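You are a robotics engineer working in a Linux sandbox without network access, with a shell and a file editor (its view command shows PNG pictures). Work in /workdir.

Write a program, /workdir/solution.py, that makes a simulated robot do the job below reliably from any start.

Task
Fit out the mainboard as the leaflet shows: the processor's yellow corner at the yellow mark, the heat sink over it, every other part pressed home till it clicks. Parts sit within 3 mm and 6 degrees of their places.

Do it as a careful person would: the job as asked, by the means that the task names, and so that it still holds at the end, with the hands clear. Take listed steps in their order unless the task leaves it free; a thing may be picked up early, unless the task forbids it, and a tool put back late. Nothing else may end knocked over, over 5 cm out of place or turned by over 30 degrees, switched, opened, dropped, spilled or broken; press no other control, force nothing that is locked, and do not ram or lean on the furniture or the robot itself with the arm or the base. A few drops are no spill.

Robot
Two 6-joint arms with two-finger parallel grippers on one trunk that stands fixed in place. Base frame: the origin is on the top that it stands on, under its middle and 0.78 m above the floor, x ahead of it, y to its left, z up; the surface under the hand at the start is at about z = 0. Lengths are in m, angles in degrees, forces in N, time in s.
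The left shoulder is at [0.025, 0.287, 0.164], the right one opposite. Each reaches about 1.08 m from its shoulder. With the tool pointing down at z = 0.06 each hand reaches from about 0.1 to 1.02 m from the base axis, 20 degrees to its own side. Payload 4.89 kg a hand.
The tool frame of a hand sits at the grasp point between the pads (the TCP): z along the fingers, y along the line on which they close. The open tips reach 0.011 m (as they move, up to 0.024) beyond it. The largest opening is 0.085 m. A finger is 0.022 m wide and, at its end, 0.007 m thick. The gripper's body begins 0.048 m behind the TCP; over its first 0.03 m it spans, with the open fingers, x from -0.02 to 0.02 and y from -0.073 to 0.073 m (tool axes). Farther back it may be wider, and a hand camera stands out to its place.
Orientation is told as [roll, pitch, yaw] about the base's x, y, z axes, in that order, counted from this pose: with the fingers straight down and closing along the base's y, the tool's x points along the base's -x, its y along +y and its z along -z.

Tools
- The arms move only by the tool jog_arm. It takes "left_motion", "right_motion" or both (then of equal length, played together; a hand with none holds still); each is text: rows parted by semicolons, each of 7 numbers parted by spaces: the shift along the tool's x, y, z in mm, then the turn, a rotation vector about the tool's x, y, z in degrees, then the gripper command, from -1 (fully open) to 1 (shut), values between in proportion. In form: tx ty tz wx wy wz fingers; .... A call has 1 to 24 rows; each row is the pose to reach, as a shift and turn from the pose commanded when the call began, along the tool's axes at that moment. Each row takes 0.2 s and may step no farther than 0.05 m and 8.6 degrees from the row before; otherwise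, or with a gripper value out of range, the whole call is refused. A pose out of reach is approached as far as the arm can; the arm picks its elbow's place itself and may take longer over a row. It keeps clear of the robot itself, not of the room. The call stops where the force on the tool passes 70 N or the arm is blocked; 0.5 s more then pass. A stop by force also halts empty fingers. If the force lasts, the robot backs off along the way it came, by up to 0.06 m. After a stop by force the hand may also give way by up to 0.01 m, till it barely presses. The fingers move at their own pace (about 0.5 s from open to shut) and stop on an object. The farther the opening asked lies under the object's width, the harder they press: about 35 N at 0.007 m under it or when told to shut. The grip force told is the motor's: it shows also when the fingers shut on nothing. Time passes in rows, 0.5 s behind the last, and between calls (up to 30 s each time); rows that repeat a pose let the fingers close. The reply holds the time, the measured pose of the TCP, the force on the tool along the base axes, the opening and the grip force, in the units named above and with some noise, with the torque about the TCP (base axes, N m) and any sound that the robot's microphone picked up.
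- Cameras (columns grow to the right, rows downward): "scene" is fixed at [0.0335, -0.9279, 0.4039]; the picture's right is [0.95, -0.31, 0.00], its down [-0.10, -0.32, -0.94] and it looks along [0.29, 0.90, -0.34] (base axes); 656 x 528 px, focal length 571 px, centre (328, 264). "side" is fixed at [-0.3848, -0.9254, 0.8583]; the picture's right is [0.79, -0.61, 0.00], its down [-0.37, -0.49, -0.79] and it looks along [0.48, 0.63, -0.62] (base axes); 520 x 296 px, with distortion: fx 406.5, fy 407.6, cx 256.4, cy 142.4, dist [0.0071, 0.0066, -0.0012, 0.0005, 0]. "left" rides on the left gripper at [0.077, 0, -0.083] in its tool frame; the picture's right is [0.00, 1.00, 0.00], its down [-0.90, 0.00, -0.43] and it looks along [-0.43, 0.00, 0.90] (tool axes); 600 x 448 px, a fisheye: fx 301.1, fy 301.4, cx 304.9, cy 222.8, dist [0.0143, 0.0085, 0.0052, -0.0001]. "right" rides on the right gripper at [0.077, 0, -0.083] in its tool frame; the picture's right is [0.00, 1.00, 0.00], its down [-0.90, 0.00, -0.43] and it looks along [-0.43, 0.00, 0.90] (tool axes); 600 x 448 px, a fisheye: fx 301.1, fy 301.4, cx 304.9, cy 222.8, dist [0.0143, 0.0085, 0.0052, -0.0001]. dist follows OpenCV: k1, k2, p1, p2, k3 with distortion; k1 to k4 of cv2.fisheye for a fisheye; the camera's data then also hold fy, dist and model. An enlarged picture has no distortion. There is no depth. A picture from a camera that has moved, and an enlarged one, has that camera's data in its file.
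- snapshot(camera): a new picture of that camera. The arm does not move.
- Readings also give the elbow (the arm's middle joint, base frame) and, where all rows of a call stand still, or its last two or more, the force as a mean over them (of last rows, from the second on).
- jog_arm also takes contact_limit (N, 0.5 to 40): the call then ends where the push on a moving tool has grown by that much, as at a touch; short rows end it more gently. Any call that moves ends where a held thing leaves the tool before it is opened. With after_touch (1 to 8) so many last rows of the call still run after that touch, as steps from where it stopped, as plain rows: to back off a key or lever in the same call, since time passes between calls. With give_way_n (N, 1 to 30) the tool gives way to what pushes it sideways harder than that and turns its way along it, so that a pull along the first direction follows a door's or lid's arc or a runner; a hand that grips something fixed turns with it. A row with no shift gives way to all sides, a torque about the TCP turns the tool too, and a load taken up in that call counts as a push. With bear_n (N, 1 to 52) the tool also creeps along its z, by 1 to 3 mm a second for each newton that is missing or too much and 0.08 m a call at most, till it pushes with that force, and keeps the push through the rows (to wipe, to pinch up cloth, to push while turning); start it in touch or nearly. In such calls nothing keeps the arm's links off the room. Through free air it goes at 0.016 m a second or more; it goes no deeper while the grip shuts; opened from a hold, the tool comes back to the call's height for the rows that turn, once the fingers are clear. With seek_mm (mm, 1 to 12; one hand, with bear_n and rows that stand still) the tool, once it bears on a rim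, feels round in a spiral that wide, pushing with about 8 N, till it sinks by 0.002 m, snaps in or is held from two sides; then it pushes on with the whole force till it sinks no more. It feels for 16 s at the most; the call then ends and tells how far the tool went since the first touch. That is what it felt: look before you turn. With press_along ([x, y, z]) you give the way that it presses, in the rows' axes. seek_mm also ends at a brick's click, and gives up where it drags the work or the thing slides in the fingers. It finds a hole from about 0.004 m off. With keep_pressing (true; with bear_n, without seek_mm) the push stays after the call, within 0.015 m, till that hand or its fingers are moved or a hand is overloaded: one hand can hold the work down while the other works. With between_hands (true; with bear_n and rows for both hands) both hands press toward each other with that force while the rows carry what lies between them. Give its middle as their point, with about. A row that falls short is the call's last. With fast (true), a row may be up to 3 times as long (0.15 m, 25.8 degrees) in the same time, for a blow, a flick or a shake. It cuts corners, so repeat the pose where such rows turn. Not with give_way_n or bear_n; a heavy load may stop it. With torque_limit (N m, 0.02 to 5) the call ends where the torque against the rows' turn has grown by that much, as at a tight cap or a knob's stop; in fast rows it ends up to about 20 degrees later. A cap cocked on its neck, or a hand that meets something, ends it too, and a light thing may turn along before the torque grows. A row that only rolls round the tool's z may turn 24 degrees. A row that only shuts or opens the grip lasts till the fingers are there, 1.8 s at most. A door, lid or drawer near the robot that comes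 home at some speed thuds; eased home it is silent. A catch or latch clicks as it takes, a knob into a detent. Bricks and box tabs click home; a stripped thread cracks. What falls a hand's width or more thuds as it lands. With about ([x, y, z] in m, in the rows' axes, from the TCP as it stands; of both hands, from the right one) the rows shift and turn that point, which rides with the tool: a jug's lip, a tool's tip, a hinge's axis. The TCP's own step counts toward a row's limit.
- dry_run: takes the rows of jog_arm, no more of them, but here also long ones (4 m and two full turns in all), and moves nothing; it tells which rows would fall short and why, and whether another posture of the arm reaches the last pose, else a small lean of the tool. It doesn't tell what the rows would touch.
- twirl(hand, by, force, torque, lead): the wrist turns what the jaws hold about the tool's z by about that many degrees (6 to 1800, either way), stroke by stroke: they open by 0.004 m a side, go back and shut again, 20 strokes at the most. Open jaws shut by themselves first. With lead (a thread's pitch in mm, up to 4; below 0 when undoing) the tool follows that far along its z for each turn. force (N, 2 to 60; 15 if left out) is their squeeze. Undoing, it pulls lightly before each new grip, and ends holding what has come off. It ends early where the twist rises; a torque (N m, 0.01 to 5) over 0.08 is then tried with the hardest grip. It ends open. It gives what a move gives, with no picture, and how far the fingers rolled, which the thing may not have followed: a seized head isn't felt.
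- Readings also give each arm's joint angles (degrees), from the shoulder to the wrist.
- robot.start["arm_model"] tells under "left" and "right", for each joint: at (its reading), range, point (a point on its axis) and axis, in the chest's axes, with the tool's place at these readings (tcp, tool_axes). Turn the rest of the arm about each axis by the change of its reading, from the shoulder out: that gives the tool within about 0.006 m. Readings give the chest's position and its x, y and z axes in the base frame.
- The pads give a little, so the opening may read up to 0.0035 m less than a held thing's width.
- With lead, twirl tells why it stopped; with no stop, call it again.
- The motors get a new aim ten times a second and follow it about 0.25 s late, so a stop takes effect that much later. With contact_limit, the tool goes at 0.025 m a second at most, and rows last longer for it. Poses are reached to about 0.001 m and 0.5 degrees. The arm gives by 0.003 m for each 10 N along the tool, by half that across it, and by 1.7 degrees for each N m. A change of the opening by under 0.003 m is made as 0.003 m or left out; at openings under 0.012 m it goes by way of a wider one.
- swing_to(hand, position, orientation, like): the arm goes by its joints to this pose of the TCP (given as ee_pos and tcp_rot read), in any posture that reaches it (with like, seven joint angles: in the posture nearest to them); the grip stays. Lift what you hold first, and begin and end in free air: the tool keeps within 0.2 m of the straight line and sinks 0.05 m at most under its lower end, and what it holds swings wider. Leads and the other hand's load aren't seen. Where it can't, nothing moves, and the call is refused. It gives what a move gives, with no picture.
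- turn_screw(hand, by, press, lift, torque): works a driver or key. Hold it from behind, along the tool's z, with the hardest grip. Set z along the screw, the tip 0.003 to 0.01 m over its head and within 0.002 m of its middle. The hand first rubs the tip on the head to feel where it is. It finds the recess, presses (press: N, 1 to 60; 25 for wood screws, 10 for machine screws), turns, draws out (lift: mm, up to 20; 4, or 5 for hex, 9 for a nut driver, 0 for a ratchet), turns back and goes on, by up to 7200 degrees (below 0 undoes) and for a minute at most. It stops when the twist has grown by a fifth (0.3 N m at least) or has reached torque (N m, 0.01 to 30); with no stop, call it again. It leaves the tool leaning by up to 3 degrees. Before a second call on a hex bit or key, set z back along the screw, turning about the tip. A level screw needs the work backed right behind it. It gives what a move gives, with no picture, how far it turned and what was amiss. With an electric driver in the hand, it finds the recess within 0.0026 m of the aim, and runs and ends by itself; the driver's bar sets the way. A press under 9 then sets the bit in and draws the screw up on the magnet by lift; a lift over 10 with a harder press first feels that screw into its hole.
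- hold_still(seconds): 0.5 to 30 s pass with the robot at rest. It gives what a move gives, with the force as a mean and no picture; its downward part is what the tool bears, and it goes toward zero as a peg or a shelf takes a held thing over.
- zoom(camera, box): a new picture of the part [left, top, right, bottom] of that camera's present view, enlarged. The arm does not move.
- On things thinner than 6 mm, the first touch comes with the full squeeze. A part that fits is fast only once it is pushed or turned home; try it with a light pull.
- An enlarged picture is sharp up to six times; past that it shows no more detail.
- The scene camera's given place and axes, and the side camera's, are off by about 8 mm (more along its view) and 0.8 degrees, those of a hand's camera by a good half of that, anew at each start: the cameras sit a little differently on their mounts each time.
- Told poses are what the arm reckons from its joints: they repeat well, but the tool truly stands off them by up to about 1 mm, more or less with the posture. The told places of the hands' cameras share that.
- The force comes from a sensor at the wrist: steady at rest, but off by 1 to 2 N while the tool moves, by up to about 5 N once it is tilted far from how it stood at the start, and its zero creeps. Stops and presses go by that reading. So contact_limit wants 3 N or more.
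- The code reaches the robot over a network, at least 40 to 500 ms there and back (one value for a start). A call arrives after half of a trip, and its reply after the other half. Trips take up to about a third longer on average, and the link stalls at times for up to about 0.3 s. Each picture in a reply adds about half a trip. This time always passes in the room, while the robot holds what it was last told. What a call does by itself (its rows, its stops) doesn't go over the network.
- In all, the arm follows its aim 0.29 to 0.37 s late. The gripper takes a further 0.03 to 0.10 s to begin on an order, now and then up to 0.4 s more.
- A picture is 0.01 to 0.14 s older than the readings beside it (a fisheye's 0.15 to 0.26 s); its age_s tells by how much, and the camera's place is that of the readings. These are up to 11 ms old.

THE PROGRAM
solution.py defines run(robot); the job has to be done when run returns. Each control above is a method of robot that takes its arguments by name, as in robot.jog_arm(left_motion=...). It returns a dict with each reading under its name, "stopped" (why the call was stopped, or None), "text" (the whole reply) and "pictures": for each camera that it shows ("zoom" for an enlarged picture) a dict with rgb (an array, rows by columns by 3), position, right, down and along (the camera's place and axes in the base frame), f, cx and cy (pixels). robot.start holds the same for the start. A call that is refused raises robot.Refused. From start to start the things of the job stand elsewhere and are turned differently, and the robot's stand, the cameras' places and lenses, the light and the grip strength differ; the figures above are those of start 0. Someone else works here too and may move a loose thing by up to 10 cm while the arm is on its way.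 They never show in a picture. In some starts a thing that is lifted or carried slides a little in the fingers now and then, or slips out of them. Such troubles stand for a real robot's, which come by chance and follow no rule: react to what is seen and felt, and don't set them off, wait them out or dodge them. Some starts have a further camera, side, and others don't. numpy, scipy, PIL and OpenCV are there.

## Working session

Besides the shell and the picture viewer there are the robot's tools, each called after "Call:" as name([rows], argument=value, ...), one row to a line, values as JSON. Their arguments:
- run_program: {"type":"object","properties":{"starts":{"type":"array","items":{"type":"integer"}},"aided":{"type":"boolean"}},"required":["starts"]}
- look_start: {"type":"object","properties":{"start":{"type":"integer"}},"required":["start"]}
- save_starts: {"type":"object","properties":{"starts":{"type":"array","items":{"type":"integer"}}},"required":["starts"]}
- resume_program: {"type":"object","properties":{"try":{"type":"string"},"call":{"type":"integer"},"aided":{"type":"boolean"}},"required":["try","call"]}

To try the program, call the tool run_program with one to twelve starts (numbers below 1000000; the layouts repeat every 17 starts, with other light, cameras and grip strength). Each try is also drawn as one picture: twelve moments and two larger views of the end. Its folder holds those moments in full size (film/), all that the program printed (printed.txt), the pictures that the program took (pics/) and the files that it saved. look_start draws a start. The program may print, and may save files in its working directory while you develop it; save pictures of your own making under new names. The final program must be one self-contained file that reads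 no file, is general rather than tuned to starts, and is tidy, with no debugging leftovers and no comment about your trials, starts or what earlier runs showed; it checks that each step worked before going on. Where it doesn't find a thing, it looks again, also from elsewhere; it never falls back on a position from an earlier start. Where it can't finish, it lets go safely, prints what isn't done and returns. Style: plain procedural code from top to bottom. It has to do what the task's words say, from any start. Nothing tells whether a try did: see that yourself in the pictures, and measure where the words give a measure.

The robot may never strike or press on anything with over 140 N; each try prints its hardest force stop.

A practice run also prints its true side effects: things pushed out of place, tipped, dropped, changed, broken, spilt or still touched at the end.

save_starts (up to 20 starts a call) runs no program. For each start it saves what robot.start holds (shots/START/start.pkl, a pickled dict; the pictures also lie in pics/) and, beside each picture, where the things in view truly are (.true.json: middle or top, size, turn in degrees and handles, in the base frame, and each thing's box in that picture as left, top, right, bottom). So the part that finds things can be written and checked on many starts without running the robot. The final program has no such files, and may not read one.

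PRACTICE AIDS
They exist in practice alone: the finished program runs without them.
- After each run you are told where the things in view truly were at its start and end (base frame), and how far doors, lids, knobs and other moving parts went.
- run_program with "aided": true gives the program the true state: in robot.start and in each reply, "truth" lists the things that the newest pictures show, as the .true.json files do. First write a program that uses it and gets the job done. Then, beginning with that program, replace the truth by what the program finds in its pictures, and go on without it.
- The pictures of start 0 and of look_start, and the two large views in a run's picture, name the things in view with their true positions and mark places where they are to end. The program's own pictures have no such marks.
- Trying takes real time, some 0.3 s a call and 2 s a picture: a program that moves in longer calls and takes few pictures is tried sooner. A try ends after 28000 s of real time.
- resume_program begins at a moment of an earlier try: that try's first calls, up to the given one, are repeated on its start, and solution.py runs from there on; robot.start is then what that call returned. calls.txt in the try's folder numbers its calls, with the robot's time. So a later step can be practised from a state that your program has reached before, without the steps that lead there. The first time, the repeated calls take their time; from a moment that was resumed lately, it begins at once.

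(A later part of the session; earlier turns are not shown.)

```bash
cd /workdir; cat src/h_calib.py src/h_find.py
```

```text
# ---------------------------------------------------------------- finding out how the hands' cameras sit


def level_grid(low, high, z, pitch):
    """Points on a level, in rows by y and columns by x."""
    x, y = np.meshgrid(np.arange(low[0], high[0], pitch), np.arange(low[1], high[1], pitch))
    return np.dstack([x, y, np.full(x.shape, float(z))])


def features(view, grid):
    """Marked spots in the picture as it would be from straight above: places on the grid, descriptions, pixels."""
    pixels = project(view, grid).astype(np.float32)
    grey = cv2.cvtColor(sample(view["rgb"], pixels), cv2.COLOR_RGB2GRAY)
    sift = cv2.SIFT_create(3000, contrastThreshold=0.02)
    spots = {spot.pt: cv2.KeyPoint(*spot.pt, spot.size, 0, spot.response, spot.octave)
             for spot in sift.detect(grey, in_picture(view, pixels, 8).astype(np.uint8))}
    spots, descriptions = sift.compute(grey, list(spots.values()))
    places = np.array([spot.pt for spot in spots]).reshape(-1, 2) - 0.25
    return places, descriptions, sample(pixels, places)


def feature_tracks(views, centre):
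    """Rows of a spot's number, a view's number and the pixel, for spots of the first view that others show too."""
    grid = level_grid(centre - 100, centre + 100, centre[2], 0.22)
    (places, descriptions, pixels), *others = [features(view, grid) for view in views]
    rows = [[n, 0, *pixel] for n, pixel in enumerate(pixels)]
    for number, other in enumerate(others, 1):
        for best, second in cv2.BFMatcher().knnMatch(descriptions, other[1], k=2):
            if best.distance < 0.7 * second.distance and np.linalg.norm(places[best.queryIdx] - other[0][best.trainIdx]) < 120:
                rows.append([best.queryIdx, number, *other[2][best.trainIdx]])
    rows = np.array(rows)
    spot = rows[:, 0].astype(int)
    return rows[np.bincount(spot)[spot] >= 4]


def ray_misses(guess, tools, seen_in, ways, spot, weight):
    """By how much the rays to each spot miss their common point.

    The guess holds how the camera sits, and how far the tool stood off its reading at each view.
    """
    poses, offsets = tools @ CAMERA @ from_step(guess[:6]), guess[6:].reshape(-1, 3)
    eyes, ways = (poses[:, :3, 3] + offsets)[seen_in, :, None], poses[seen_in, :3, :3] @ ways[:, :, None]
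    across = (np.eye(3) - ways * ways.transpose(0, 2, 1)) * np.sqrt(weight)[:, None, None]
    normal, side = np.zeros((spot.max() + 1, 3, 3)), np.zeros((spot.max() + 1, 3, 1))
    np.add.at(normal, spot, across @ across)
    np.add.at(side, spot, across @ across @ eyes)
    points = np.linalg.solve(normal + 1e-12 * np.eye(3), side)
    return np.r_[(across @ (points[spot] - eyes)).ravel(), 0.3 * offsets.ravel()]


def fit_mount(views, centre):
    """How the camera sits, from views of the board; None where they don't agree."""
    rows = feature_tracks(views, centre)
    if len(rows) < 150:
        return None
    spot, seen_in = np.unique(rows[:, 0], return_inverse=True)[1], rows[:, 1].astype(int)
    ways = np.array([rays(dict(views[n], pose=np.eye(4)), pixel) for n, pixel in zip(seen_in, rows[:, 2:])])
    tools, guess, weight = np.array([view["tool"] for view in views]), np.zeros(6 + 3 * len(views)), np.ones(len(rows))
    for tolerance in (3, 1, 0.5, 0.3, 0.3):
        fit = least_squares(ray_misses, guess, args=(tools, seen_in, ways, spot, weight), max_nfev=6)
        guess, miss = fit.x, np.linalg.norm(fit.fun.reshape(-1, 3)[:len(rows)], axis=1) / np.sqrt(weight)
        weight = 1 / (1 + (miss / tolerance) ** 2) ** 2
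    DEBUG("mount", guess[:6], len(rows), np.median(miss), np.abs(guess[6:]).max())
    return CAMERA @ from_step(guess[:6]) if np.median(miss) < 0.25 else None


PAD_OUTLINE = [(side * x + 0.1, tip_ahead(WIDEST) + z) for side in (-1, 1)
               for x, z in ((11, -37), (11, -3.5), (9, -0.5), (7, 0.5))]
OPEN_PADS = make_shape([np.array([[x, side * y, z] for x, z in PAD_OUTLINE for y in (42.5, 49)]) for side in (-1, 1)], 0.7)


def tied_to_fingers(camera, views):
    """Shifts the camera so that the open fingers are where these pictures show them."""
    seen = [dict(view, pose=camera, covers=[]) for view in views]
    pose, score = fit_edges(OPEN_PADS, np.eye(4), seen, (2, 2, 2, 0, 0, 0), (3, 2, 1.2, 0.7, 0.5))
    DEBUG("fingers", pose[:3, 3], score)
    return inverse(pose) @ camera if score > 0.4 else camera


# From where the board is looked at: the point aimed at, counted from its middle, the distance, slant and azimuth.
BOARD_VIEWS = [(0, 0, 290, 5, 180), (-70, 60, 220, 25, 140), (50, 70, 185, 25, 100), (0, 0, 210, 35, 70),
               (40, -40, 280, 5, 40), (-20, 0, 180, 10, 110), (0, 0, 180, 25, 180), (-50, -50, 300, 30, 160),
               (-60, -70, 200, 40, 220), (60, -60, 240, 20, 260), (-30, 40, 180, 10, 300), (0, 0, 260, 25, 325)]


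def calibrate(hand, centre, wide_views):
    """Finds out how this hand's camera sits. Tells whether that worked."""
    side, views = 1 if hand == "right" else -1, []
    for x, y, distance, slant, azimuth in BOARD_VIEWS:
        if travel(hand, aimed_at(centre + [x, side * y, 0], distance, slant, side * azimuth)) is None:
            views.append(zoom(hand, ball(centre, 90 if views else 105)))
            DEBUG("save", f"cal_{hand}{len(views):02d}", views[-1])
    camera = fit_mount(views, centre) if len(views) > 4 else None
    if camera is not None:
        mount[hand] = tied_to_fingers(camera, wide_views)
    return camera is not None


# Over which points the right hand looks at the bench; the left one looks at their mirror images.
STATIONS = [(640, -480), (640, -310), (490, -100), (490, -290), (490, -480), (340, -480), (340, -290), (340, -100),
            (170, -100), (180, -280), (200, -480)]


def survey(hand, aside=0):
    """Pictures of this hand's half of the bench, from above; from points that lie so much aside of the usual ones."""
    views, opening_asked[hand] = [], WIDEST
    for x, y in STATIONS:
        centre = apply(MIRROR[hand], [x - aside / 2, y + aside, 0])
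        patch = level_grid(centre - 130, centre + 131, 10, 65).reshape(-1, 3)
        tool = viewpoint(hand, patch, 390, slants=(0, 15, 30))
        if tool is not None and travel(hand, tool) is None:
            views.append(zoom(hand, ball(centre, 200)))
    return views


# ---------------------------------------------------------------- finding things

MAT = np.array([92.0, 130, 166])
PALETTE = [("mat", MAT), ("mat", (45, 68, 92)), ("black", (35, 37, 41)), ("black", (55, 57, 60)), ("grey", (96, 101, 107)),
           ("pale", (145, 152, 156)), ("pale", (195, 212, 226)), ("cream", (180, 178, 158)), ("orange", (225, 118, 42)),
           ("orange", (130, 65, 22)), ("yellow", (200, 165, 60)), ("yellow", (70, 54, 16)), ("blue", (18, 42, 90)),
           ("blue", (55, 95, 165)), ("blue", (65, 82, 165)), ("blue", (50, 62, 101)), ("red", (150, 62, 58)), ("red", (66, 40, 42)),
           ("green", (40, 94, 64)), ("green", (88, 123, 99))]
TINTS = ["unseen", *dict(PALETTE)]
UPRIGHT, ON_SIDE, ON_END, UPSIDE_DOWN = np.eye(4), turn(EY, 90), turn(EX, 90), turn(EY, 180)


def look(tints, body, attitudes=(UPRIGHT,), more="", rim=False, swing=180):
    """How a thing stands out: the tints and the shape of its outline, how it may lie, and its other tints.

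    With rim, the first piece is a plain border on which other things may lie. swing is how far it may be turned.
    """
    shape = make_shape(body, max(1.2, np.ptp(np.vstack(body), axis=0).max() / 30))
    return dict(tints=[TINTS.index(tint) for tint in tints.split()], shape=shape, attitudes=attitudes, rim=rim, swing=swing,
                all_tints=[TINTS.index(tint) for tint in (tints + " " + more).split()])


def pieces_of(kind_name, count):
    return KINDS[kind_name]["shape"]["pieces"][:count]


ANY_FACE = (UPRIGHT, ON_SIDE, ON_END, UPSIDE_DOWN)
# In the order in which they are looked for: what has been found no longer misleads the search for the rest.
LOOKS = {
    "board": look("cream green blue black pale grey", [box(-162, 92, -138, 154, 0, 8), box(-150, 80, -114, 130, 8, 12)],
                  more="yellow", rim=True),
    "leaflet": look("cream pale grey green", pieces_of("leaflet", 2), more="black blue red orange yellow",
                    rim=True, swing=60),
    "round heat sink": look("pale black orange grey cream", [block(0, 0, 96, 96, 0, 3), block(0, 0, 56, 56, 27, 32)],
                            more="yellow", rim=True),
    "blue card": look("blue", pieces_of("blue card", 2)[1:], (ON_SIDE, inverse(ON_SIDE)), "pale"),
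    "yellow card": look("yellow", pieces_of("yellow card", 2), (ON_SIDE, inverse(ON_SIDE)), "pale cream"),
    "tray": look("grey", pieces_of("tray", 1)),
    "rack": look("pale grey red black", pieces_of("rack", 1), rim=True),
    "holder": look("pale grey", pieces_of("holder", 1)),
    "memory stick": look("red", [block(10, 0, 113, 5.2, 9, 35.6)], (ON_END, inverse(ON_END)), "black green pale"),
    "fan": look("black grey blue pale", pieces_of("fan", 1)),
    "chipset heat sink": look("yellow", [block(0, 0, 34, 34, 0, 18)], ANY_FACE, "black"),
    "regulator heat sink": look("blue", [block(0, 0, 14, 42, 0, 24)], ANY_FACE, "black"),
    "processor": look("pale green yellow", pieces_of("processor", 2), more="black"),
    "push pin": look("orange", [cone(7, 7, 10, 24, sides=12), cone(5.5, 5.5, 0, 10, sides=12)], (ON_SIDE, UPSIDE_DOWN), "pale"),
    "coin cell": look("pale", [cone(10, 10, 0, 3.2, sides=12)], more="black"),
    "beeper": look("black", [cone(7, 7, 0, 12, sides=12), cone(2.4, 2.4, -5.5, 0, sides=8)], (ON_SIDE, UPSIDE_DOWN)),
}
FIXTURES = ("board", "tray", "rack", "holder")
gains = dict(left=np.ones(3), right=np.ones(3))  # by hand: what brings the mat to its usual colour
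PITCH = 2.0


def set_gains(hand, views):
    colours = np.vstack([view["rgb"][::8, ::8].reshape(-1, 3) for view in views]).astype(float)
    red, green, blue = colours.T
    gains[hand] = MAT / np.median(colours[(blue > 1.4 * red) & (green > 1.2 * red) & (green > 50)], axis=0)


def hue_space(rgb):
    red, green, blue = np.moveaxis(np.log(np.asarray(rgb, np.float32) + 15), -1, 0)
    return np.stack([red - green, blue - green, 0.33 * green], axis=-1)


def tints_of(view):
    """The tint of each pixel; none where the robot hides the bench."""
    if "tints" not in view:
        hues = hue_space(cv2.GaussianBlur(view["rgb"], (0, 0), 0.8) * gains[view["hand"]])
        nearest = cKDTree(hue_space([rgb for _, rgb in PALETTE])).query(hues)[1]
        view["tints"] = np.array([TINTS.index(tint) for tint, _ in PALETTE], np.uint8)[nearest]
        size, eye = view["tints"].shape[::-1], view["pose"][:3, 3]
        ways = rays(view, level_grid((4, 4), size, 0, 8)[..., :2])
        own = np.vstack([view["arms"], FOOT, carried(view["tool"], finger_solids(view["opening"], view["opening"]))])
        blocked = behind(own, eye + ways.reshape(-1, 3) * eye[2] / np.maximum(-ways.reshape(-1, 3)[:, 2:], 0.2), eye)
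        view["tints"][cv2.resize(blocked.reshape(ways.shape[:2]).astype(np.float32), size) > 0.1] = 0
    return view["tints"]


def unexplained(view, name):
    """The view's tints without those of the other known things."""
    tints = tints_of(view).copy()
    for other, thing in things.items():
        seen = LOOKS[thing["kind"]]
        for number, piece in enumerate(seen["shape"]["pieces"] if other != name and not in_hand(other) else []):
            area = silhouette(view, thing["pose"], piece)
            if area.any():
                area = cv2.dilate(area, np.ones((5, 5))) > 0
                own = [n for n in seen["all_tints"] if n < TINTS.index("orange") or number > 0 or not seen["rim"]]
                tints[area] = np.where(np.isin(tints[area], own), TINTS.index("mat") * (thing["kind"] in FIXTURES), tints[area])
    return tints


def outline_view(view, name):
    """The view with only the outline of what has this thing's tints."""
    tints = unexplained(view, name)
    slit = 2 * int(1.6 * view["f"] / view["pose"][2, 3]) + 1
    marked = np.isin(tints, LOOKS[things[name]["kind"]]["tints"]).astype(np.float32)
    marked = cv2.morphologyEx(marked, cv2.MORPH_CLOSE, cv2.getStructuringElement(cv2.MORPH_ELLIPSE, (slit, slit)))
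    marked[tints == 0] = np.nan
    return dict(view, outline=marked, edges=4 * cv2.GaussianBlur(marked, (7, 7), 1.5)[..., None])


def resting(form, attitude):
    """The pose in which a shape lies on the bench in this attitude, with its middle over the origin."""
    corners = apply(attitude, form["corners"])
    low, high = corners.min(axis=0), corners.max(axis=0)
    return shift(*-(low + high)[:2] / 2, -low[2]) @ attitude


def likely_poses(kind_name, outlines, low, high):
    """For the few places where the thing's outline best covers its tints, as seen from above: the poses to try there."""
    grid = level_grid(low, high, 10, PITCH)
    seen = []
    for view in outlines:
        pixels = project(view, grid)
        seen.append(np.where(in_picture(view, pixels), sample(view["outline"], pixels), np.nan))
    plan = (np.nansum(2 * np.array(seen) - 1, axis=0) / (np.isfinite(seen).sum(axis=0) + 0.3)).astype(np.float32)
    form, radius = LOOKS[kind_name]["shape"], KINDS[kind_name]["radius"]
    half, rim = int(radius / PITCH) + 8, 2 * int(np.clip(radius / 10, 2, 6)) + 1
    poses, responses, turns = [], [], np.array(HANDLING.get(kind_name, {}).get("turns", [UPRIGHT]))
    for attitude in LOOKS[kind_name]["attitudes"]:
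        for yaw in np.arange(-LOOKS[kind_name]["swing"], LOOKS[kind_name]["swing"], 30 if radius < 28 else 15 if radius < 60 else 7.5):
            pose = turn(EZ, yaw) @ resting(form, attitude)
            if all(np.abs(pose @ turns - other)[:, :3, :3].max(axis=(1, 2)).min() > 0.01 for other in poses):
                inside = np.zeros((2 * half + 1, 2 * half + 1), np.float32)
                corners = (apply(pose, form["corners"])[:, :2] / PITCH + half) * 16
                cv2.fillConvexPoly(inside, cv2.convexHull(corners.astype(np.int32)), 1, shift=4)
                around = cv2.dilate(inside, np.ones((rim, rim))) - inside
                poses.append(pose)
                responses.append(cv2.filter2D(plan, -1, inside / inside.sum() - around / around.sum(),
                                              borderType=cv2.BORDER_CONSTANT).ravel())
    responses, spots, places = np.array(responses), grid.reshape(-1, 3)[:, :2], []
    while len(places) < 3 and responses.max() > 0.25:
        near = np.flatnonzero(np.linalg.norm(spots - spots[responses.max(axis=0).argmax()], axis=1) < 0.6 * radius + 5)
        values, best = responses[:, near].max(axis=1), near[responses[:, near].argmax(axis=1)]
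        places.append([shift(*spots[best[n]]) @ poses[n] for n in np.argsort(-values)[:12] if values[n] > 0.75 * values.max()])
        responses[:, near] = 0
    return places


def sunk_in(kind_name, pose):
    """How deep a loose part would be inside the bench or a fixture's plate in this pose."""
    below = np.vstack([ROOM[:1]] + [solids_of(name)[:1] for name in FIXTURES if name in things])
    return -gap(carried(pose, KINDS[kind_name]["solids"]), below, 1)


def raised(kind_name, pose):
    """The pose lifted till the thing is no longer inside a fixture."""
    below = np.vstack([ROOM[:1]] + [solids_of(name) for name in FIXTURES if name in things])
    while kind_name in HANDLING and gap(carried(pose, KINDS[kind_name]["solids"]), below, 1) < -0.3:
        pose = shift(z=0.5) @ pose
    return pose


def best_views(views, points, count):
    """The views that show a good part of these points from nearest by."""
    views = [view for view in views if in_picture(view, project(view, points), 10).mean() > 0.25]
    return sorted(views, key=lambda view: np.linalg.norm(view["pose"][:3, 3] - points.mean(axis=0)))[:count]


def silhouette(view, pose, piece):
    """The pixels that a convex piece covers."""
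    area, corners = np.zeros(view["rgb"].shape[:2], np.uint8), apply(pose, piece)
    corners = corners[apply(inverse(view["pose"]), corners)[:, 2] > 20]
    if len(corners) > 2:
        cv2.fillConvexPoly(area, cv2.convexHull(project(view, corners).round().astype(np.int32)), 1)
    return area


def try_pose(name, pose, views, outlines, level=True):
    """Fits the thing from this pose on, first by its outline, then by all its edges. Gives a score and the pose.

    With level, it keeps its height and doesn't tilt.
    """
    kind_name = things[name]["kind"]
    form, size = LOOKS[kind_name]["shape"], max(1.0, KINDS[kind_name]["radius"] / 45)
    centre, count = apply(pose, KINDS[kind_name]["middle"]), 5 if size < 2 else 10
    views, outlines = (best_views(some, apply(pose, form["points"]), count) for some in (views, outlines))
    if not views:
        return 0.0, pose
    free = np.array([1, 1, not level, not level, not level, 1])
    pose, covered = fit_edges(form, pose, outlines, free * [4, 4, 2, 5, 5, 10],
                              (6 * size, 4 * size, 3 * size, 2 * size, 2), shift(*centre))
    grain = max(0.5, 1.2 * np.linalg.norm(views[-1]["pose"][:3, 3] - centre) / views[-1]["f"])
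    pose, score = fit_edges(KINDS[kind_name]["shape"], pose, views, free * [1, 1, 1, 2, 2, 2], (1.5 * size, 1.2, grain), shift(*centre))
    inside = np.concatenate([view["outline"][silhouette(view, pose, piece) > 0] for view in outlines for piece in form["pieces"]])
    filled = np.nansum(inside) / (np.isfinite(inside).sum() + 1)
    likely = 1 if level else np.interp(sunk_in(kind_name, pose), (2, 10), (0.9, 0.6))
    return (score + 0.5 * covered) * min(1.0, filled / 0.45) * likely, pose


def usual_poses(kind_name):
    """The poses of a part in those of its stands that no other part takes."""
    fixture, places = HANDLING.get(kind_name, {}).get("stands", (None, []))
    taken = [middle_of(other) for other in things if things[other]["kind"] == kind_name]
    return [pose for pose in things[fixture]["pose"] @ np.array(places)
            if np.linalg.norm(apply(pose, KINDS[kind_name]["middle"]) - taken, axis=1).min() > 8] if fixture in things else []


def find(name, kind_name, views, low, high):
    """Looks for a thing in this part of the bench, and notes where it is. Tells whether it was found."""
    before = things.get(name)
    things[name] = dict(kind=kind_name, pose=shift(z=-1000))
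    views = [with_covers(view, name) for view in views]
    outlines = [outline_view(view, name) for view in views]
    tried = [(1.3 * score, pose) for score, pose in (try_pose(name, pose, views, outlines) for pose in usual_poses(kind_name))]
    sure = max([0.0] + [score for score, _ in tried]) > 0.9
    tried.append(try_pose(name, before["pose"], views, outlines, kind_name not in HANDLING) if before else (0.0, UPRIGHT))
    for number, poses in enumerate([] if sure else likely_poses(kind_name, outlines, low, high)):
        if number == 0 or max(score for score, _ in tried) < 0.7:
            tried += [try_pose(name, raised(kind_name, pose), views, outlines, level)
                      for pose in poses for level in {True, kind_name not in HANDLING}]
    score, things[name]["pose"] = max(tried, key=lambda entry: entry[0])
    DEBUG("find", name, tried)
    if score < 0.45:
        del things[name]
        things.update({name: before} if before else {})
    return score >= 0.45


def bench_area():
    """The corners of the part of the bench that belongs to this job."""
    y = things["board"]["pose"][1, 3] if "board" in things else 0
    return np.array([-20, y - 560]), np.array([790, y + 590])


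COUNTS = {kind_name: max(1, [step[0] for step in JOB].count(kind_name)) for kind_name in LOOKS}
NAMES = {kind_name + f" {n + 1}" * (count > 1): kind_name for kind_name, count in COUNTS.items() for n in range(count)}
```

```bash
cd /workdir; cat src/i_handle.py src/j_job.py dbg.py
```

```text
# ---------------------------------------------------------------- handling one part


def widest_opening(tool, width, around, spares=(14, 10, 7, 4.5)):
    """How far the fingers can open round a part without coming nearer to other things than need be."""
    rooms = [gap(carried(tool, finger_solids(width, min(WIDEST, width + spare))), around, 2.5) for spare in spares]
    return min(WIDEST, width + next(spare for spare, room in zip(spares, rooms) if room > rooms[-1] - 0.1))


def back_off(hand, distance=45.0):
    return slide(hand, aim_of(hand) @ shift(z=-distance), 15)


def rise(hand, height):
    return slide(hand, shift(z=height) @ aim_of(hand), 8)


def close_up(hand, name):
    return zoom(hand, ball(middle_of(name), 1.15 * KINDS[things[name]["kind"]]["radius"] + 4))


def take(name, hand, grasp):
    """Picks a part up. Gives what went wrong, or None."""
    tool = things[name]["pose"] @ grasp["pose"]
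    opening_asked[hand] = widest_opening(tool, grasp["width"], standing_about([name]))
    trouble = travel(hand, tool @ shift(z=-45))
    if trouble:
        return trouble
    view = close_up(hand, name)
    pose, score = fit_thing(name, [view], (0.7, 0.7, 0.4, 0.5, 0.5, 1), axes=shift(*middle_of(name)))
    DEBUG("pre", name, view, pose, score)
    if score < 0.22:
        return "not where it was"
    things[name]["pose"] = pose
    tool = pose @ grasp["pose"]
    if slide(hand, tool, 15, contact_limit=7):
        if to_step(inverse(tool) @ tool_of(hand))[2] < -2.5:
            DEBUG("blocked", hand)
            back_off(hand)
            return "something in the way"
        rise(hand, 0.7)
    DEBUG("down", hand)
    set_fingers(hand, 0)
    DEBUG("shut", hand)
    if not -3 < opening_of(hand) - grasp["width"] < 2 or opening_of(hand) < 0.6:
        set_fingers(hand, widest_opening(tool, max(grasp["width"], opening_of(hand)), standing_about([name])))
        back_off(hand)
        return "missed"
    off = to_step(inverse(tool_of(hand)) @ tool)
    held[hand] = name, from_step(off * [1, 0, 1, 0, 1, 0]) @ inverse(grasp["pose"])
    now["grip"] = opening_of(hand)
    trouble = rise(hand, 25)
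    DEBUG("lifted", hand)
    return trouble


def still_holds(hand):
    """Tells whether the part is in the fingers. If it has slipped out, it is taken to lie below them."""
    if held[hand] and opening_of(hand) < max(0.5 * now["grip"], now["grip"] - 8):
        name = held[hand][0]
        things[name]["pose"], held[hand] = tool_of(hand) @ held[hand][1], None
        things[name]["pose"][2, 3] -= middle_of(name)[2] - 12
        DEBUG("lost", hand)
    return held[hand] is not None


def see_in_hand(hand):
    """Brings what is known of the held part's place in the fingers up to date. Gives how well it was seen."""
    name, tool = held[hand][0], tool_of(hand)
    pads = tool @ shift(z=15)
    before = things[name]["pose"] = tool @ held[hand][1]
    views, fits = [with_covers(close_up(hand, name), name)], []
    for down, swing in ((0, 0), (3, 0), (6, 0), (0, 7), (0, -7), (3, 7), (3, -7)):
        start = shift(z=-down) @ pads @ turn(EY, swing) @ inverse(pads) @ before
        pose, score = fit_edges(KINDS[things[name]["kind"]]["shape"], start, views, (0.5, 0.15, 0.7, 0.5, 2, 0.5), axes=pads)
        fits.append((score * (0.85 if down or swing else 1), pose))
    score, pose = max(fits, key=lambda fit: fit[0])
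    DEBUG("hand", name, views[0], pose, score)
    things[name]["pose"] = pose
    held[hand] = name, inverse(tool) @ pose
    return score


def see_fixture(hand, fixture, spot):
    """The fixture's pose as the hand sees it from where it is, or None if it isn't there."""
    view = zoom(hand, ball(spot, 65))
    pose, score = fit_thing(fixture, [view], (1, 1, 0.4, 0.1, 0.1, 0.3), axes=shift(*spot))
    DEBUG("seat", fixture, view, pose, score)
    return pose if score > 0.2 else None


def press(hand, force, **options):
    """Pushes straight down."""
    jog(hand, [aim_of(hand)] * 5, bear_n=force, press_along=[float(n) for n in -tool_of(hand)[2, :3]], **options)
    DEBUG("press", hand)


def ease_sideways(hand):
    """Moves the tool the way that it is pushed from the side."""
    force = np.array(now["reply"][hand + "_wrist_force"])
    jog(hand, [shift(*np.clip(0.15 * force[:2], -1.2, 1.2)) @ aim_of(hand)])


def press_home(hand):
    """Presses harder each time, till it clicks. Tells whether it did."""
    clicks = now["clicks"]
    for force in (33, 42, 50):
        press(hand, force)
        if now["clicks"] > clicks:
            return True
        ease_sideways(hand)
    return False


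def let_go(hand):
    name, tool = held[hand][0], tool_of(hand)
    things[name]["pose"] = tool @ held[hand][1]
    held[hand] = None
    set_fingers(hand, widest_opening(tool, opening_of(hand), standing_about([name]), (10, 7, 4.5)))
    DEBUG("open", hand)
    back_off(hand)


def put(hand, fixture, place, home=False):
    """Sets the held part down at its place on a fixture or on the bench; with home, presses it till it clicks.

    Gives what went wrong, or None.
    """
    name = held[hand][0]
    handling = HANDLING[things[name]["kind"]]
    entry, seat = handling["entry"], things[fixture]["pose"] @ place if fixture else place
    trouble = travel(hand, shift(z=entry + 12) @ seat @ inverse(held[hand][1]))
    if not still_holds(hand) or trouble:
        return trouble or "slipped out"
    see_in_hand(hand)
    if fixture:
        pose = see_fixture(hand, fixture, seat[:3, 3])
        if pose is None:
            things[fixture]["doubtful"] = True
            return "its place isn't where it was"
        seat = pose @ place
    tool = seat @ inverse(held[hand][1])
    clicks = now["clicks"]
    trouble = slide(hand, shift(z=entry + 4) @ tool, contact_limit=7)
    if trouble:
        return trouble
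    slide(hand, shift(z=-2.5) @ tool, 3, contact_limit=5)
    DEBUG("touch", hand, seat)
    if fixture and (tool_of(hand) - tool)[2, 3] > handling.get("short", 1.0):
        press(hand, 9)
        DEBUG("light", hand, seat)
        if (tool_of(hand) - tool)[2, 3] > max(entry - 1, handling.get("short", 1.0)):
            press(hand, 10, seek_mm=3)
            DEBUG("sought", hand, seat)
    proud = (tool_of(hand) - tool)[2, 3]
    if proud > (max(entry - 1, handling.get("short", 1.0)) if fixture else 5) and now["clicks"] == clicks:
        rise(hand, 15)
        return "doesn't go in"
    if home and now["clicks"] == clicks and "short" not in handling:
        press_home(hand)
        DEBUG("pressed", hand, seat)
    let_go(hand)
    things[name]["clicked"] = now["clicks"] > clicks
    return None


def carry(name, plan, fixture, places, home=False):
    """Moves a part as planned; if that fails, it is put back. Gives what went wrong, or None."""
    hand, grasp, spin, number = plan
    origin = things[name]["pose"] = things[name]["pose"] @ spin
    trouble = take(name, hand, grasp)
    if still_holds(hand):
        trouble = trouble or put(hand, fixture, places[number], home)
    for place in [origin] + resting_poses(name, [shift(*-origin[:3, 3]) @ origin])[::3] if still_holds(hand) else []:
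        if still_holds(hand):
            DEBUG("note", "putting back", trouble)
            put(hand, None, place)
    if still_holds(hand):
        slide(hand, shift(z=-middle_of(name)[2]) @ aim_of(hand), contact_limit=5)
        let_go(hand)
    return trouble


def push_in(name):
    """Presses a part that lies in its seat home, with the shut finger tips. Tells whether it clicked."""
    form = KINDS[things[name]["kind"]]
    top = form.get("top", form["middle"][2] + form["size"][2] / 2 - 0.1)
    tips = dict(pose=shift(z=top) @ DOWN @ shift(z=-tip_ahead(0)), width=0, way=None)
    poses = shift(*things[name]["pose"][:3, 3]) @ np.array(SPINS)
    for hand in (now["hand"], OTHER[now["hand"]]):
        number = cheapest_reach(hand, tips, shift(z=1.5) @ poses, np.zeros(len(poses)), all_round(hand, [name]),
                                joints_of(hand)[5], {})[1]
        opening_asked[hand] = 0
        if number is not None and travel(hand, shift(z=12) @ poses[number] @ tips["pose"]) is None:
            clicks = now["clicks"]
            slide(hand, shift(z=-3) @ poses[number] @ tips["pose"], 5, contact_limit=5)
            DEBUG("tips", hand)
            clicked = now["clicks"] > clicks or press_home(hand)
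            back_off(hand)
            return clicked
    return False


# ---------------------------------------------------------------- keeping track of things

fitted = {}  # by a part's name: its step of the job


def nearer_hand(point):
    return now["hand"] if abs(point[1]) < 130 else "left" if point[1] > 0 else "right"


def find_all(views, names):
    """Looks for these things all over the bench; for those still missing once more, when the rest is known."""
    missing = list(names)
    for _ in range(2):
        missing = [name for name in missing if not find(name, NAMES[name], views, *bench_area())]
    return missing


def look_over_bench():
    """Gets to know the cameras and the bench. Gives the names of the things that weren't found."""
    views = {hand: survey(hand) for hand in HANDS}
    for hand in HANDS:
        set_gains(hand, views[hand])
    both = views["right"] + views["left"]
    find_all(both, ["board", "leaflet"])
    if "board" in things:
        centre = apply(things["board"]["pose"], [-40, 0, 12])
        for hand in HANDS[::-1]:
            if not calibrate(hand, centre, views[hand]):
                calibrate(hand, centre + [-15, 10, 0], views[hand])
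    for view in both:
        view["pose"] = view["tool"] @ mount[view["hand"]]
        DEBUG("save", "sur", view)
    things.clear()
    missing = find_all(both, NAMES)
    return missing and find_all(survey("right", 70) + survey("left", 70), missing)


def level_attitude(name):
    """How the part would lie on the bare bench: on the face that is lowest now."""
    faces = (UPRIGHT, UPSIDE_DOWN, ON_SIDE, inverse(ON_SIDE), ON_END, inverse(ON_END))
    return max(faces, key=lambda attitude: attitude[2, :3] @ things[name]["pose"][2, :3])


def settle(name):
    """Spins a round part's frame till its x points up. A part alone on the bench lies flat on it, unless it is a card."""
    if HANDLING.get(NAMES[name], {}).get("turns") is SPINS:
        things[name]["pose"] = things[name]["pose"] @ turn(EZ, heading(things[name]["pose"][2, :3]))
    pose, middle = things[name]["pose"], middle_of(name)
    corners, up = KINDS[NAMES[name]]["shape"]["corners"], pose[:3, :3] @ level_attitude(name)[2, :3]
    if (NAMES[name] in HANDLING and "card" not in name and up[2] > 0.95 and apply(pose, corners)[:, 2].min() < 3
            and gap(solids_of(name), on_bench([name]), 3) > 2):
        pose = shift(*middle) @ turn(np.cross(up, EZ), angle_between(up, EZ)) @ shift(*-middle) @ pose
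        things[name]["pose"] = shift(z=-apply(pose, corners)[:, 2].min()) @ pose


def look_closely(name):
    """Looks at a thing from two sides, where it is taken to be. Tells whether it is there, or close by."""
    centre, radius = middle_of(name), KINDS[NAMES[name]]["radius"]
    hand = nearer_hand(centre)
    views = look_round(hand, outline_of(name), name) or look_round(OTHER[hand], outline_of(name), name)
    found = bool(views) and find(name, NAMES[name], views, centre - 1.5 * radius - 25, centre + 1.5 * radius + 25)
    DEBUG("close", name, views)
    settle(name)
    return found and np.linalg.norm(middle_of(name) - centre) < 0.4 * radius + 10


def locate(name):
    """Makes sure of where a thing is. If it isn't there, looks round about, then all over the bench."""
    for attempt in range(4):
        if name in things and look_closely(name):
            return True
        DEBUG("note", "searching", name, attempt)
        if name in things and attempt < 2:
            centre = middle_of(name) * [1, 1, 0]
            patch = level_grid(centre - 90, centre + 91, 10, 45).reshape(-1, 3)
            if find(name, NAMES[name], look_round(nearer_hand(centre), patch, name, 3, 230), centre - 200, centre + 200):
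                continue
        things.pop(name, None)
        find_all(survey("right", 35 * attempt) + survey("left", 35 * attempt), [name])
    return False


def seat_offset(name, step):
    """How the part stands off its seat, in the seat's frame, where it is turned as near to it as it may be."""
    kind_name, fixture, place = step
    off = inverse(things[fixture]["pose"] @ place) @ things[name]["pose"]
    if HANDLING[kind_name]["turns"] is SPINS:
        return to_step(frame(off[:3, 3], EX, off[:3, 2]))
    return min((to_step(off @ other) for other in HANDLING[kind_name]["turns"]), key=lambda step: np.linalg.norm(step[3:]))


def see_seated(name, step):
    """Looks at a part that has been set on its seat. Gives by how much it stands proud, or None if it isn't in it."""
    hand = now["hand"]
    views = look_round(hand, outline_of(name), name)
    pose, score = fit_thing(name, views, (1, 1, 1.5, 2, 2, 2), (3, 2, 1.2, 0.7, 0.5), shift(*middle_of(name)))
    DEBUG("seated", name, views, pose, score)
    things[name]["pose"] = pose
    off = seat_offset(name, step)
    DEBUG("note", "offset", off)
    if score < 0.2 or np.hypot(*off[:2]) > 2.2 or off[2] > HANDLING[step[0]]["entry"] + 1 or np.linalg.norm(off[3:]) > 12:
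        return None
    return off[2] + np.radians(np.hypot(*off[3:5])) * 10


# ---------------------------------------------------------------- deciding what to do next


def loose_near(solids, within, but):
    """The names of the loose parts that come this near to some solids, the nearest first."""
    gaps = {name: gap(solids, solids_of(name), within) for name in things
            if NAMES[name] in HANDLING and name not in fitted and name not in but}
    return sorted((name for name in gaps if gaps[name] < within), key=gaps.get)


def on_the_way(name, fixture, seats, moves, shunned):
    """The first of so many moves that take the part to its seat: a plan, the fixture and the places on it."""
    if moves == 1:
        plan = plan_move(name, things[fixture]["pose"] @ seats, 22, shunned)
        return plan and (plan, fixture, seats)
    before, lying = things[name]["pose"], level_attitude(name)
    others = [a for a in LOOKS[NAMES[name]]["attitudes"] if a[2, 2] > -0.5 and abs(a[2, :3] @ lying[2, :3]) < 0.5]
    stand, places = free_stands(name) if moves == 2 else (None, resting_poses(name, [lying] + others))
    poses = np.array([things[stand]["pose"] @ place if stand else place for place in places]).reshape(-1, 4, 4)
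    drawbacks = np.zeros(len(poses))
    for _ in range(4 if moves == 2 else 24):
        plan = plan_move(name, poses, 72, shunned, drawbacks)
        if plan is None:
            break
        things[name]["pose"] = poses[plan[3]]
        onward = on_the_way(name, fixture, seats, moves - 1, ())
        things[name]["pose"] = before
        if onward:
            return plan, stand, places
        apart = np.abs(poses @ np.array(HANDLING[NAMES[name]]["turns"])[:, None] - poses[plan[3]])
        drawbacks += 2.0 * (apart[..., :3, :3].max(axis=(2, 3)).min(axis=0) < 0.1) + 1.0 * (apart[0, :, :3, 3].max(axis=1) < 30)
    return None


def clear_away(name, spared=()):
    """Moves a part out of the way: to its stand if that can be done, else to a free spot. Tells whether it did."""
    if not locate(name):
        return False
    for other in lying_on(name):
        if other not in spared:
            return clear_away(other, [*spared, name])
    stand, places = free_stands(name)
    plan = None
    if stand and level_attitude(name) is not UPRIGHT:
        plan = plan_move(name, [things[stand]["pose"] @ place for place in places], 72)
    if plan is None:
        stand, places = None, resting_poses(name, [level_attitude(name)])
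        plan = plan_move(name, places, 72)
    DEBUG("plan", name, plan, stand, places)
    return plan is not None and carry(name, plan, stand, places) is None and locate(name)


def lying_on(name):
    return [other for other in loose_near(solids_of(name), 1.0, [name]) if middle_of(other)[2] > middle_of(name)[2] + 2]


def in_the_way(name, fixture, seats):
    """The loose parts that may be what keeps this one from being moved."""
    own = KINDS[NAMES[name]]["solids"]
    stand, places = HANDLING[NAMES[name]].get("stands", (None, []))
    at_stands = [carried(things[stand]["pose"] @ place, own) for place in places if level_attitude(name) is not UPRIGHT]
    return loose_near(np.vstack([solids_of(name), carried(things[fixture]["pose"] @ seats[0], own)] + at_stands), 30, [name])


def finish_seating(name, step):
    """Sees to it that a part that has been set on its seat is right home. Tells whether it is."""
    clicks = HANDLING[step[0]]["clicks"]
    for _ in range(3):
        proud = see_seated(name, step)
        if proud is None or not clicks or things[name].get("clicked"):
            return proud is not None and proud < 1.6
        things[name]["clicked"] = push_in(name)
    return False


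def do_step(step):
    """Brings a part of this step's kind to its seat, by as many moves as it takes. Tells whether it is home."""
    kind_name, fixture, place = step
    seats = place @ np.array(HANDLING[kind_name]["turns"])
    spare = [name for name in NAMES if NAMES[name] == kind_name and name not in fitted]
    shunned = {name: [] for name in spare}
    for _ in range(14):
        name = min(spare, key=lambda name: (name not in things, len(shunned[name]) // 2,
                                            name in things and -things[name]["pose"][2, 2].round()))
        for other in [other for other in FIXTURES if other in things and things[other].pop("doubtful", False)]:
            locate(other)
        if not locate(name):
            spare.remove(name)
            if not spare:
                return False
            continue
        if any(clear_away(other, [name]) for other in lying_on(name)):
            continue
        move = next(filter(None, (on_the_way(name, fixture, seats, moves, shunned[name]) for moves in (1, 2, 3))), None)
        if move is None:
            DEBUG("note", "no move", name)
            shunned[name].append(None)
            if not any(clear_away(other) for other in in_the_way(name, fixture, seats)) and shunned[name].count(None) > 2:
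                return False
            continue
        DEBUG("plan", name, *move)
        trouble = carry(name, *move, home=move[1] == fixture and HANDLING[kind_name]["clicks"])
        if trouble:
            DEBUG("note", "TROUBLE", name, trouble)
            shunned[name].append((move[0][0], move[0][1]["way"]))
        elif move[1] == fixture and finish_seating(name, step):
            fitted[name] = step
            return True
    return False


def run(robot):
    now.update(robot=robot, reply=robot.start, hand=None)
    missing = look_over_bench()
    DEBUG("note", "missing", missing)
    undone = list(JOB)
    while undone and "board" in things and do_step(undone[0]):
        DEBUG("note", "DONE", undone[0][0])
        undone.pop(0)
    for hand in HANDS:
        opening_asked[hand] = WIDEST
        park(hand, ASIDE)
    print("Not done: " + ", ".join(step[0] for step in undone) if undone else "All parts are fitted.")

# ==== DEV ONLY
import pickle,time,re,os
np.set_printoptions(suppress=True,precision=2,linewidth=200)
def overlay(view,items,scale=1,gain=1.3):
    im=(255*(view['rgb'][:,:,::-1]/255.)**(1/gain)).astype('u1'); im=cv2.resize(im,None,fx=scale,fy=scale,interpolation=cv2.INTER_CUBIC)
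    for it in items:
        shape,pose=it[:2]; col=it[2] if len(it)>2 else (255,0,255)
        for u in project(view,apply(pose,shape['points'][visible_edges(shape,pose,view)])):
            u=(u+.5)*scale-.5; cv2.circle(im,(int(u[0]*16),int(u[1]*16)),12,col,-1,cv2.LINE_AA,4)
    return im
def save(tag,v):
    d={k:x for k,x in v.items() if k not in('edges','tints','rgb')}; d['jpg']=cv2.imencode('.jpg',v['rgb'][:,:,::-1],[1,97])[1]
    d['things']={n:dict(t) for n,t in things.items()}; d['held']=dict(held); d['gains']=dict(gains)
    pickle.dump(d,open(tag+'.pkl','wb'))
def keep(tag,view,items=()):
    save(tag,view); cv2.imwrite(tag+'.jpg',overlay(view,items))
def P(T): return to_step(T)
COUNT=[0]; PLAIN=('mount','fingers','note'); LASTFIND=[None]; SEEN=set()
def log(*a):
    with open('log.txt','a') as f: print(f"[{now['reply']['clock']:.0f}]",*[round(float(x),2) if isinstance(x,float) else x for x in a],file=f)
def short(n): return n.replace(' heat sink','').replace('memory ','').replace('push ','').replace(' ','')
def DEBUG(tag,*a):
    r=now['reply']
    if tag=='save': COUNT[0]+=1; save(f'{COUNT[0]:03d}_{a[0]}',a[1])
    elif tag in PLAIN:
        log(tag,*a)
        if a and isinstance(a[0],str) and a[0] in('DONE','missing'):
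            pickle.dump(dict(things=things,mount=mount,gains=gains,fitted=fitted,now={k:v for k,v in now.items() if k not in('robot','reply')},clock=r['clock'],cpu=time.process_time()),open(f'state{len(fitted):02d}.pk','wb'))
    elif tag=='find':
        LASTFIND[0]=sorted([round(float(t[0]),2) for t in a[1]],reverse=True)[:3]
        if LASTFIND[0][0]<.55: log('find',a[0],LASTFIND[0])
    elif tag=='close':
        name,views=a; COUNT[0]+=1; f=f"{COUNT[0]:03d}_close_{short(name)}"; T=things[name]['pose']
        log(f,len(views),LASTFIND[0],'at',middle_of(name).round(1),'up',T[:3,2],'x',T[:3,0])
        for k,v in enumerate(views): v['name']=name; keep(f+'ab'[k],v,[(KINDS[NAMES[name]]['shape'],T)])
    elif tag=='plan':
        name,plan,fx,places=a
        log('== PLAN',name,*((plan[0],plan[1]['way'],'cost %.2f'%plan[1]['cost'],'to',fx,P(places[plan[3]]).round(0)) if plan else ('NONE',)),'cpu %.0f'%time.process_time())
    elif len(a)==4:
        name,view,pose,score=a; COUNT[0]+=1; f=f"{COUNT[0]:03d}_{tag}_{short(name)}"
        log(f,'moved',P(shift(*-middle_of(name))@pose@inverse(things[name]['pose'])@shift(*middle_of(name))).round(1),'score %.2f'%score)
        for k,v in enumerate(view if isinstance(view,list) else [view]):
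            v['name']=name; v['fitted']=pose; keep(f+'ab'[k],v,[(KINDS[things[name]['kind']]['shape'],pose)])
    else:
        hand=a[0]; heard=[l for l in r['text'].split('\n') if l.startswith('heard')]; st=r.get('stopped') or ''
        st='touch' if 'changed by as much' in st else st[:160]
        log(tag,tool_of(hand)[:3,3].round(1),'F',np.array(r[hand+'_wrist_force']),'w %.1f'%opening_of(hand),*heard,st,P(inverse(a[1])@tool_of(hand)@held[hand][1]).round(1) if len(a)>1 and held[hand] else "")
        if tag in('sought','lost'): log('   TEXT:',' | '.join(l for l in r['text'].split('\n') if not re.match(r'(left_|right_|chest|clock)',l))[:400])
_jog=jog
def jog(hand,poses,opening=None,**o):
    st=_jog(hand,poses,opening,**o); t=now['reply']['text']
    if st and 'contact_limit' not in o or ('heard' in t and 'snap' not in t): log('!! jog',hand,st,[l for l in t.split('\n') if l.startswith('heard')],tool_of(hand)[:3,3].round(0))
    return st
```

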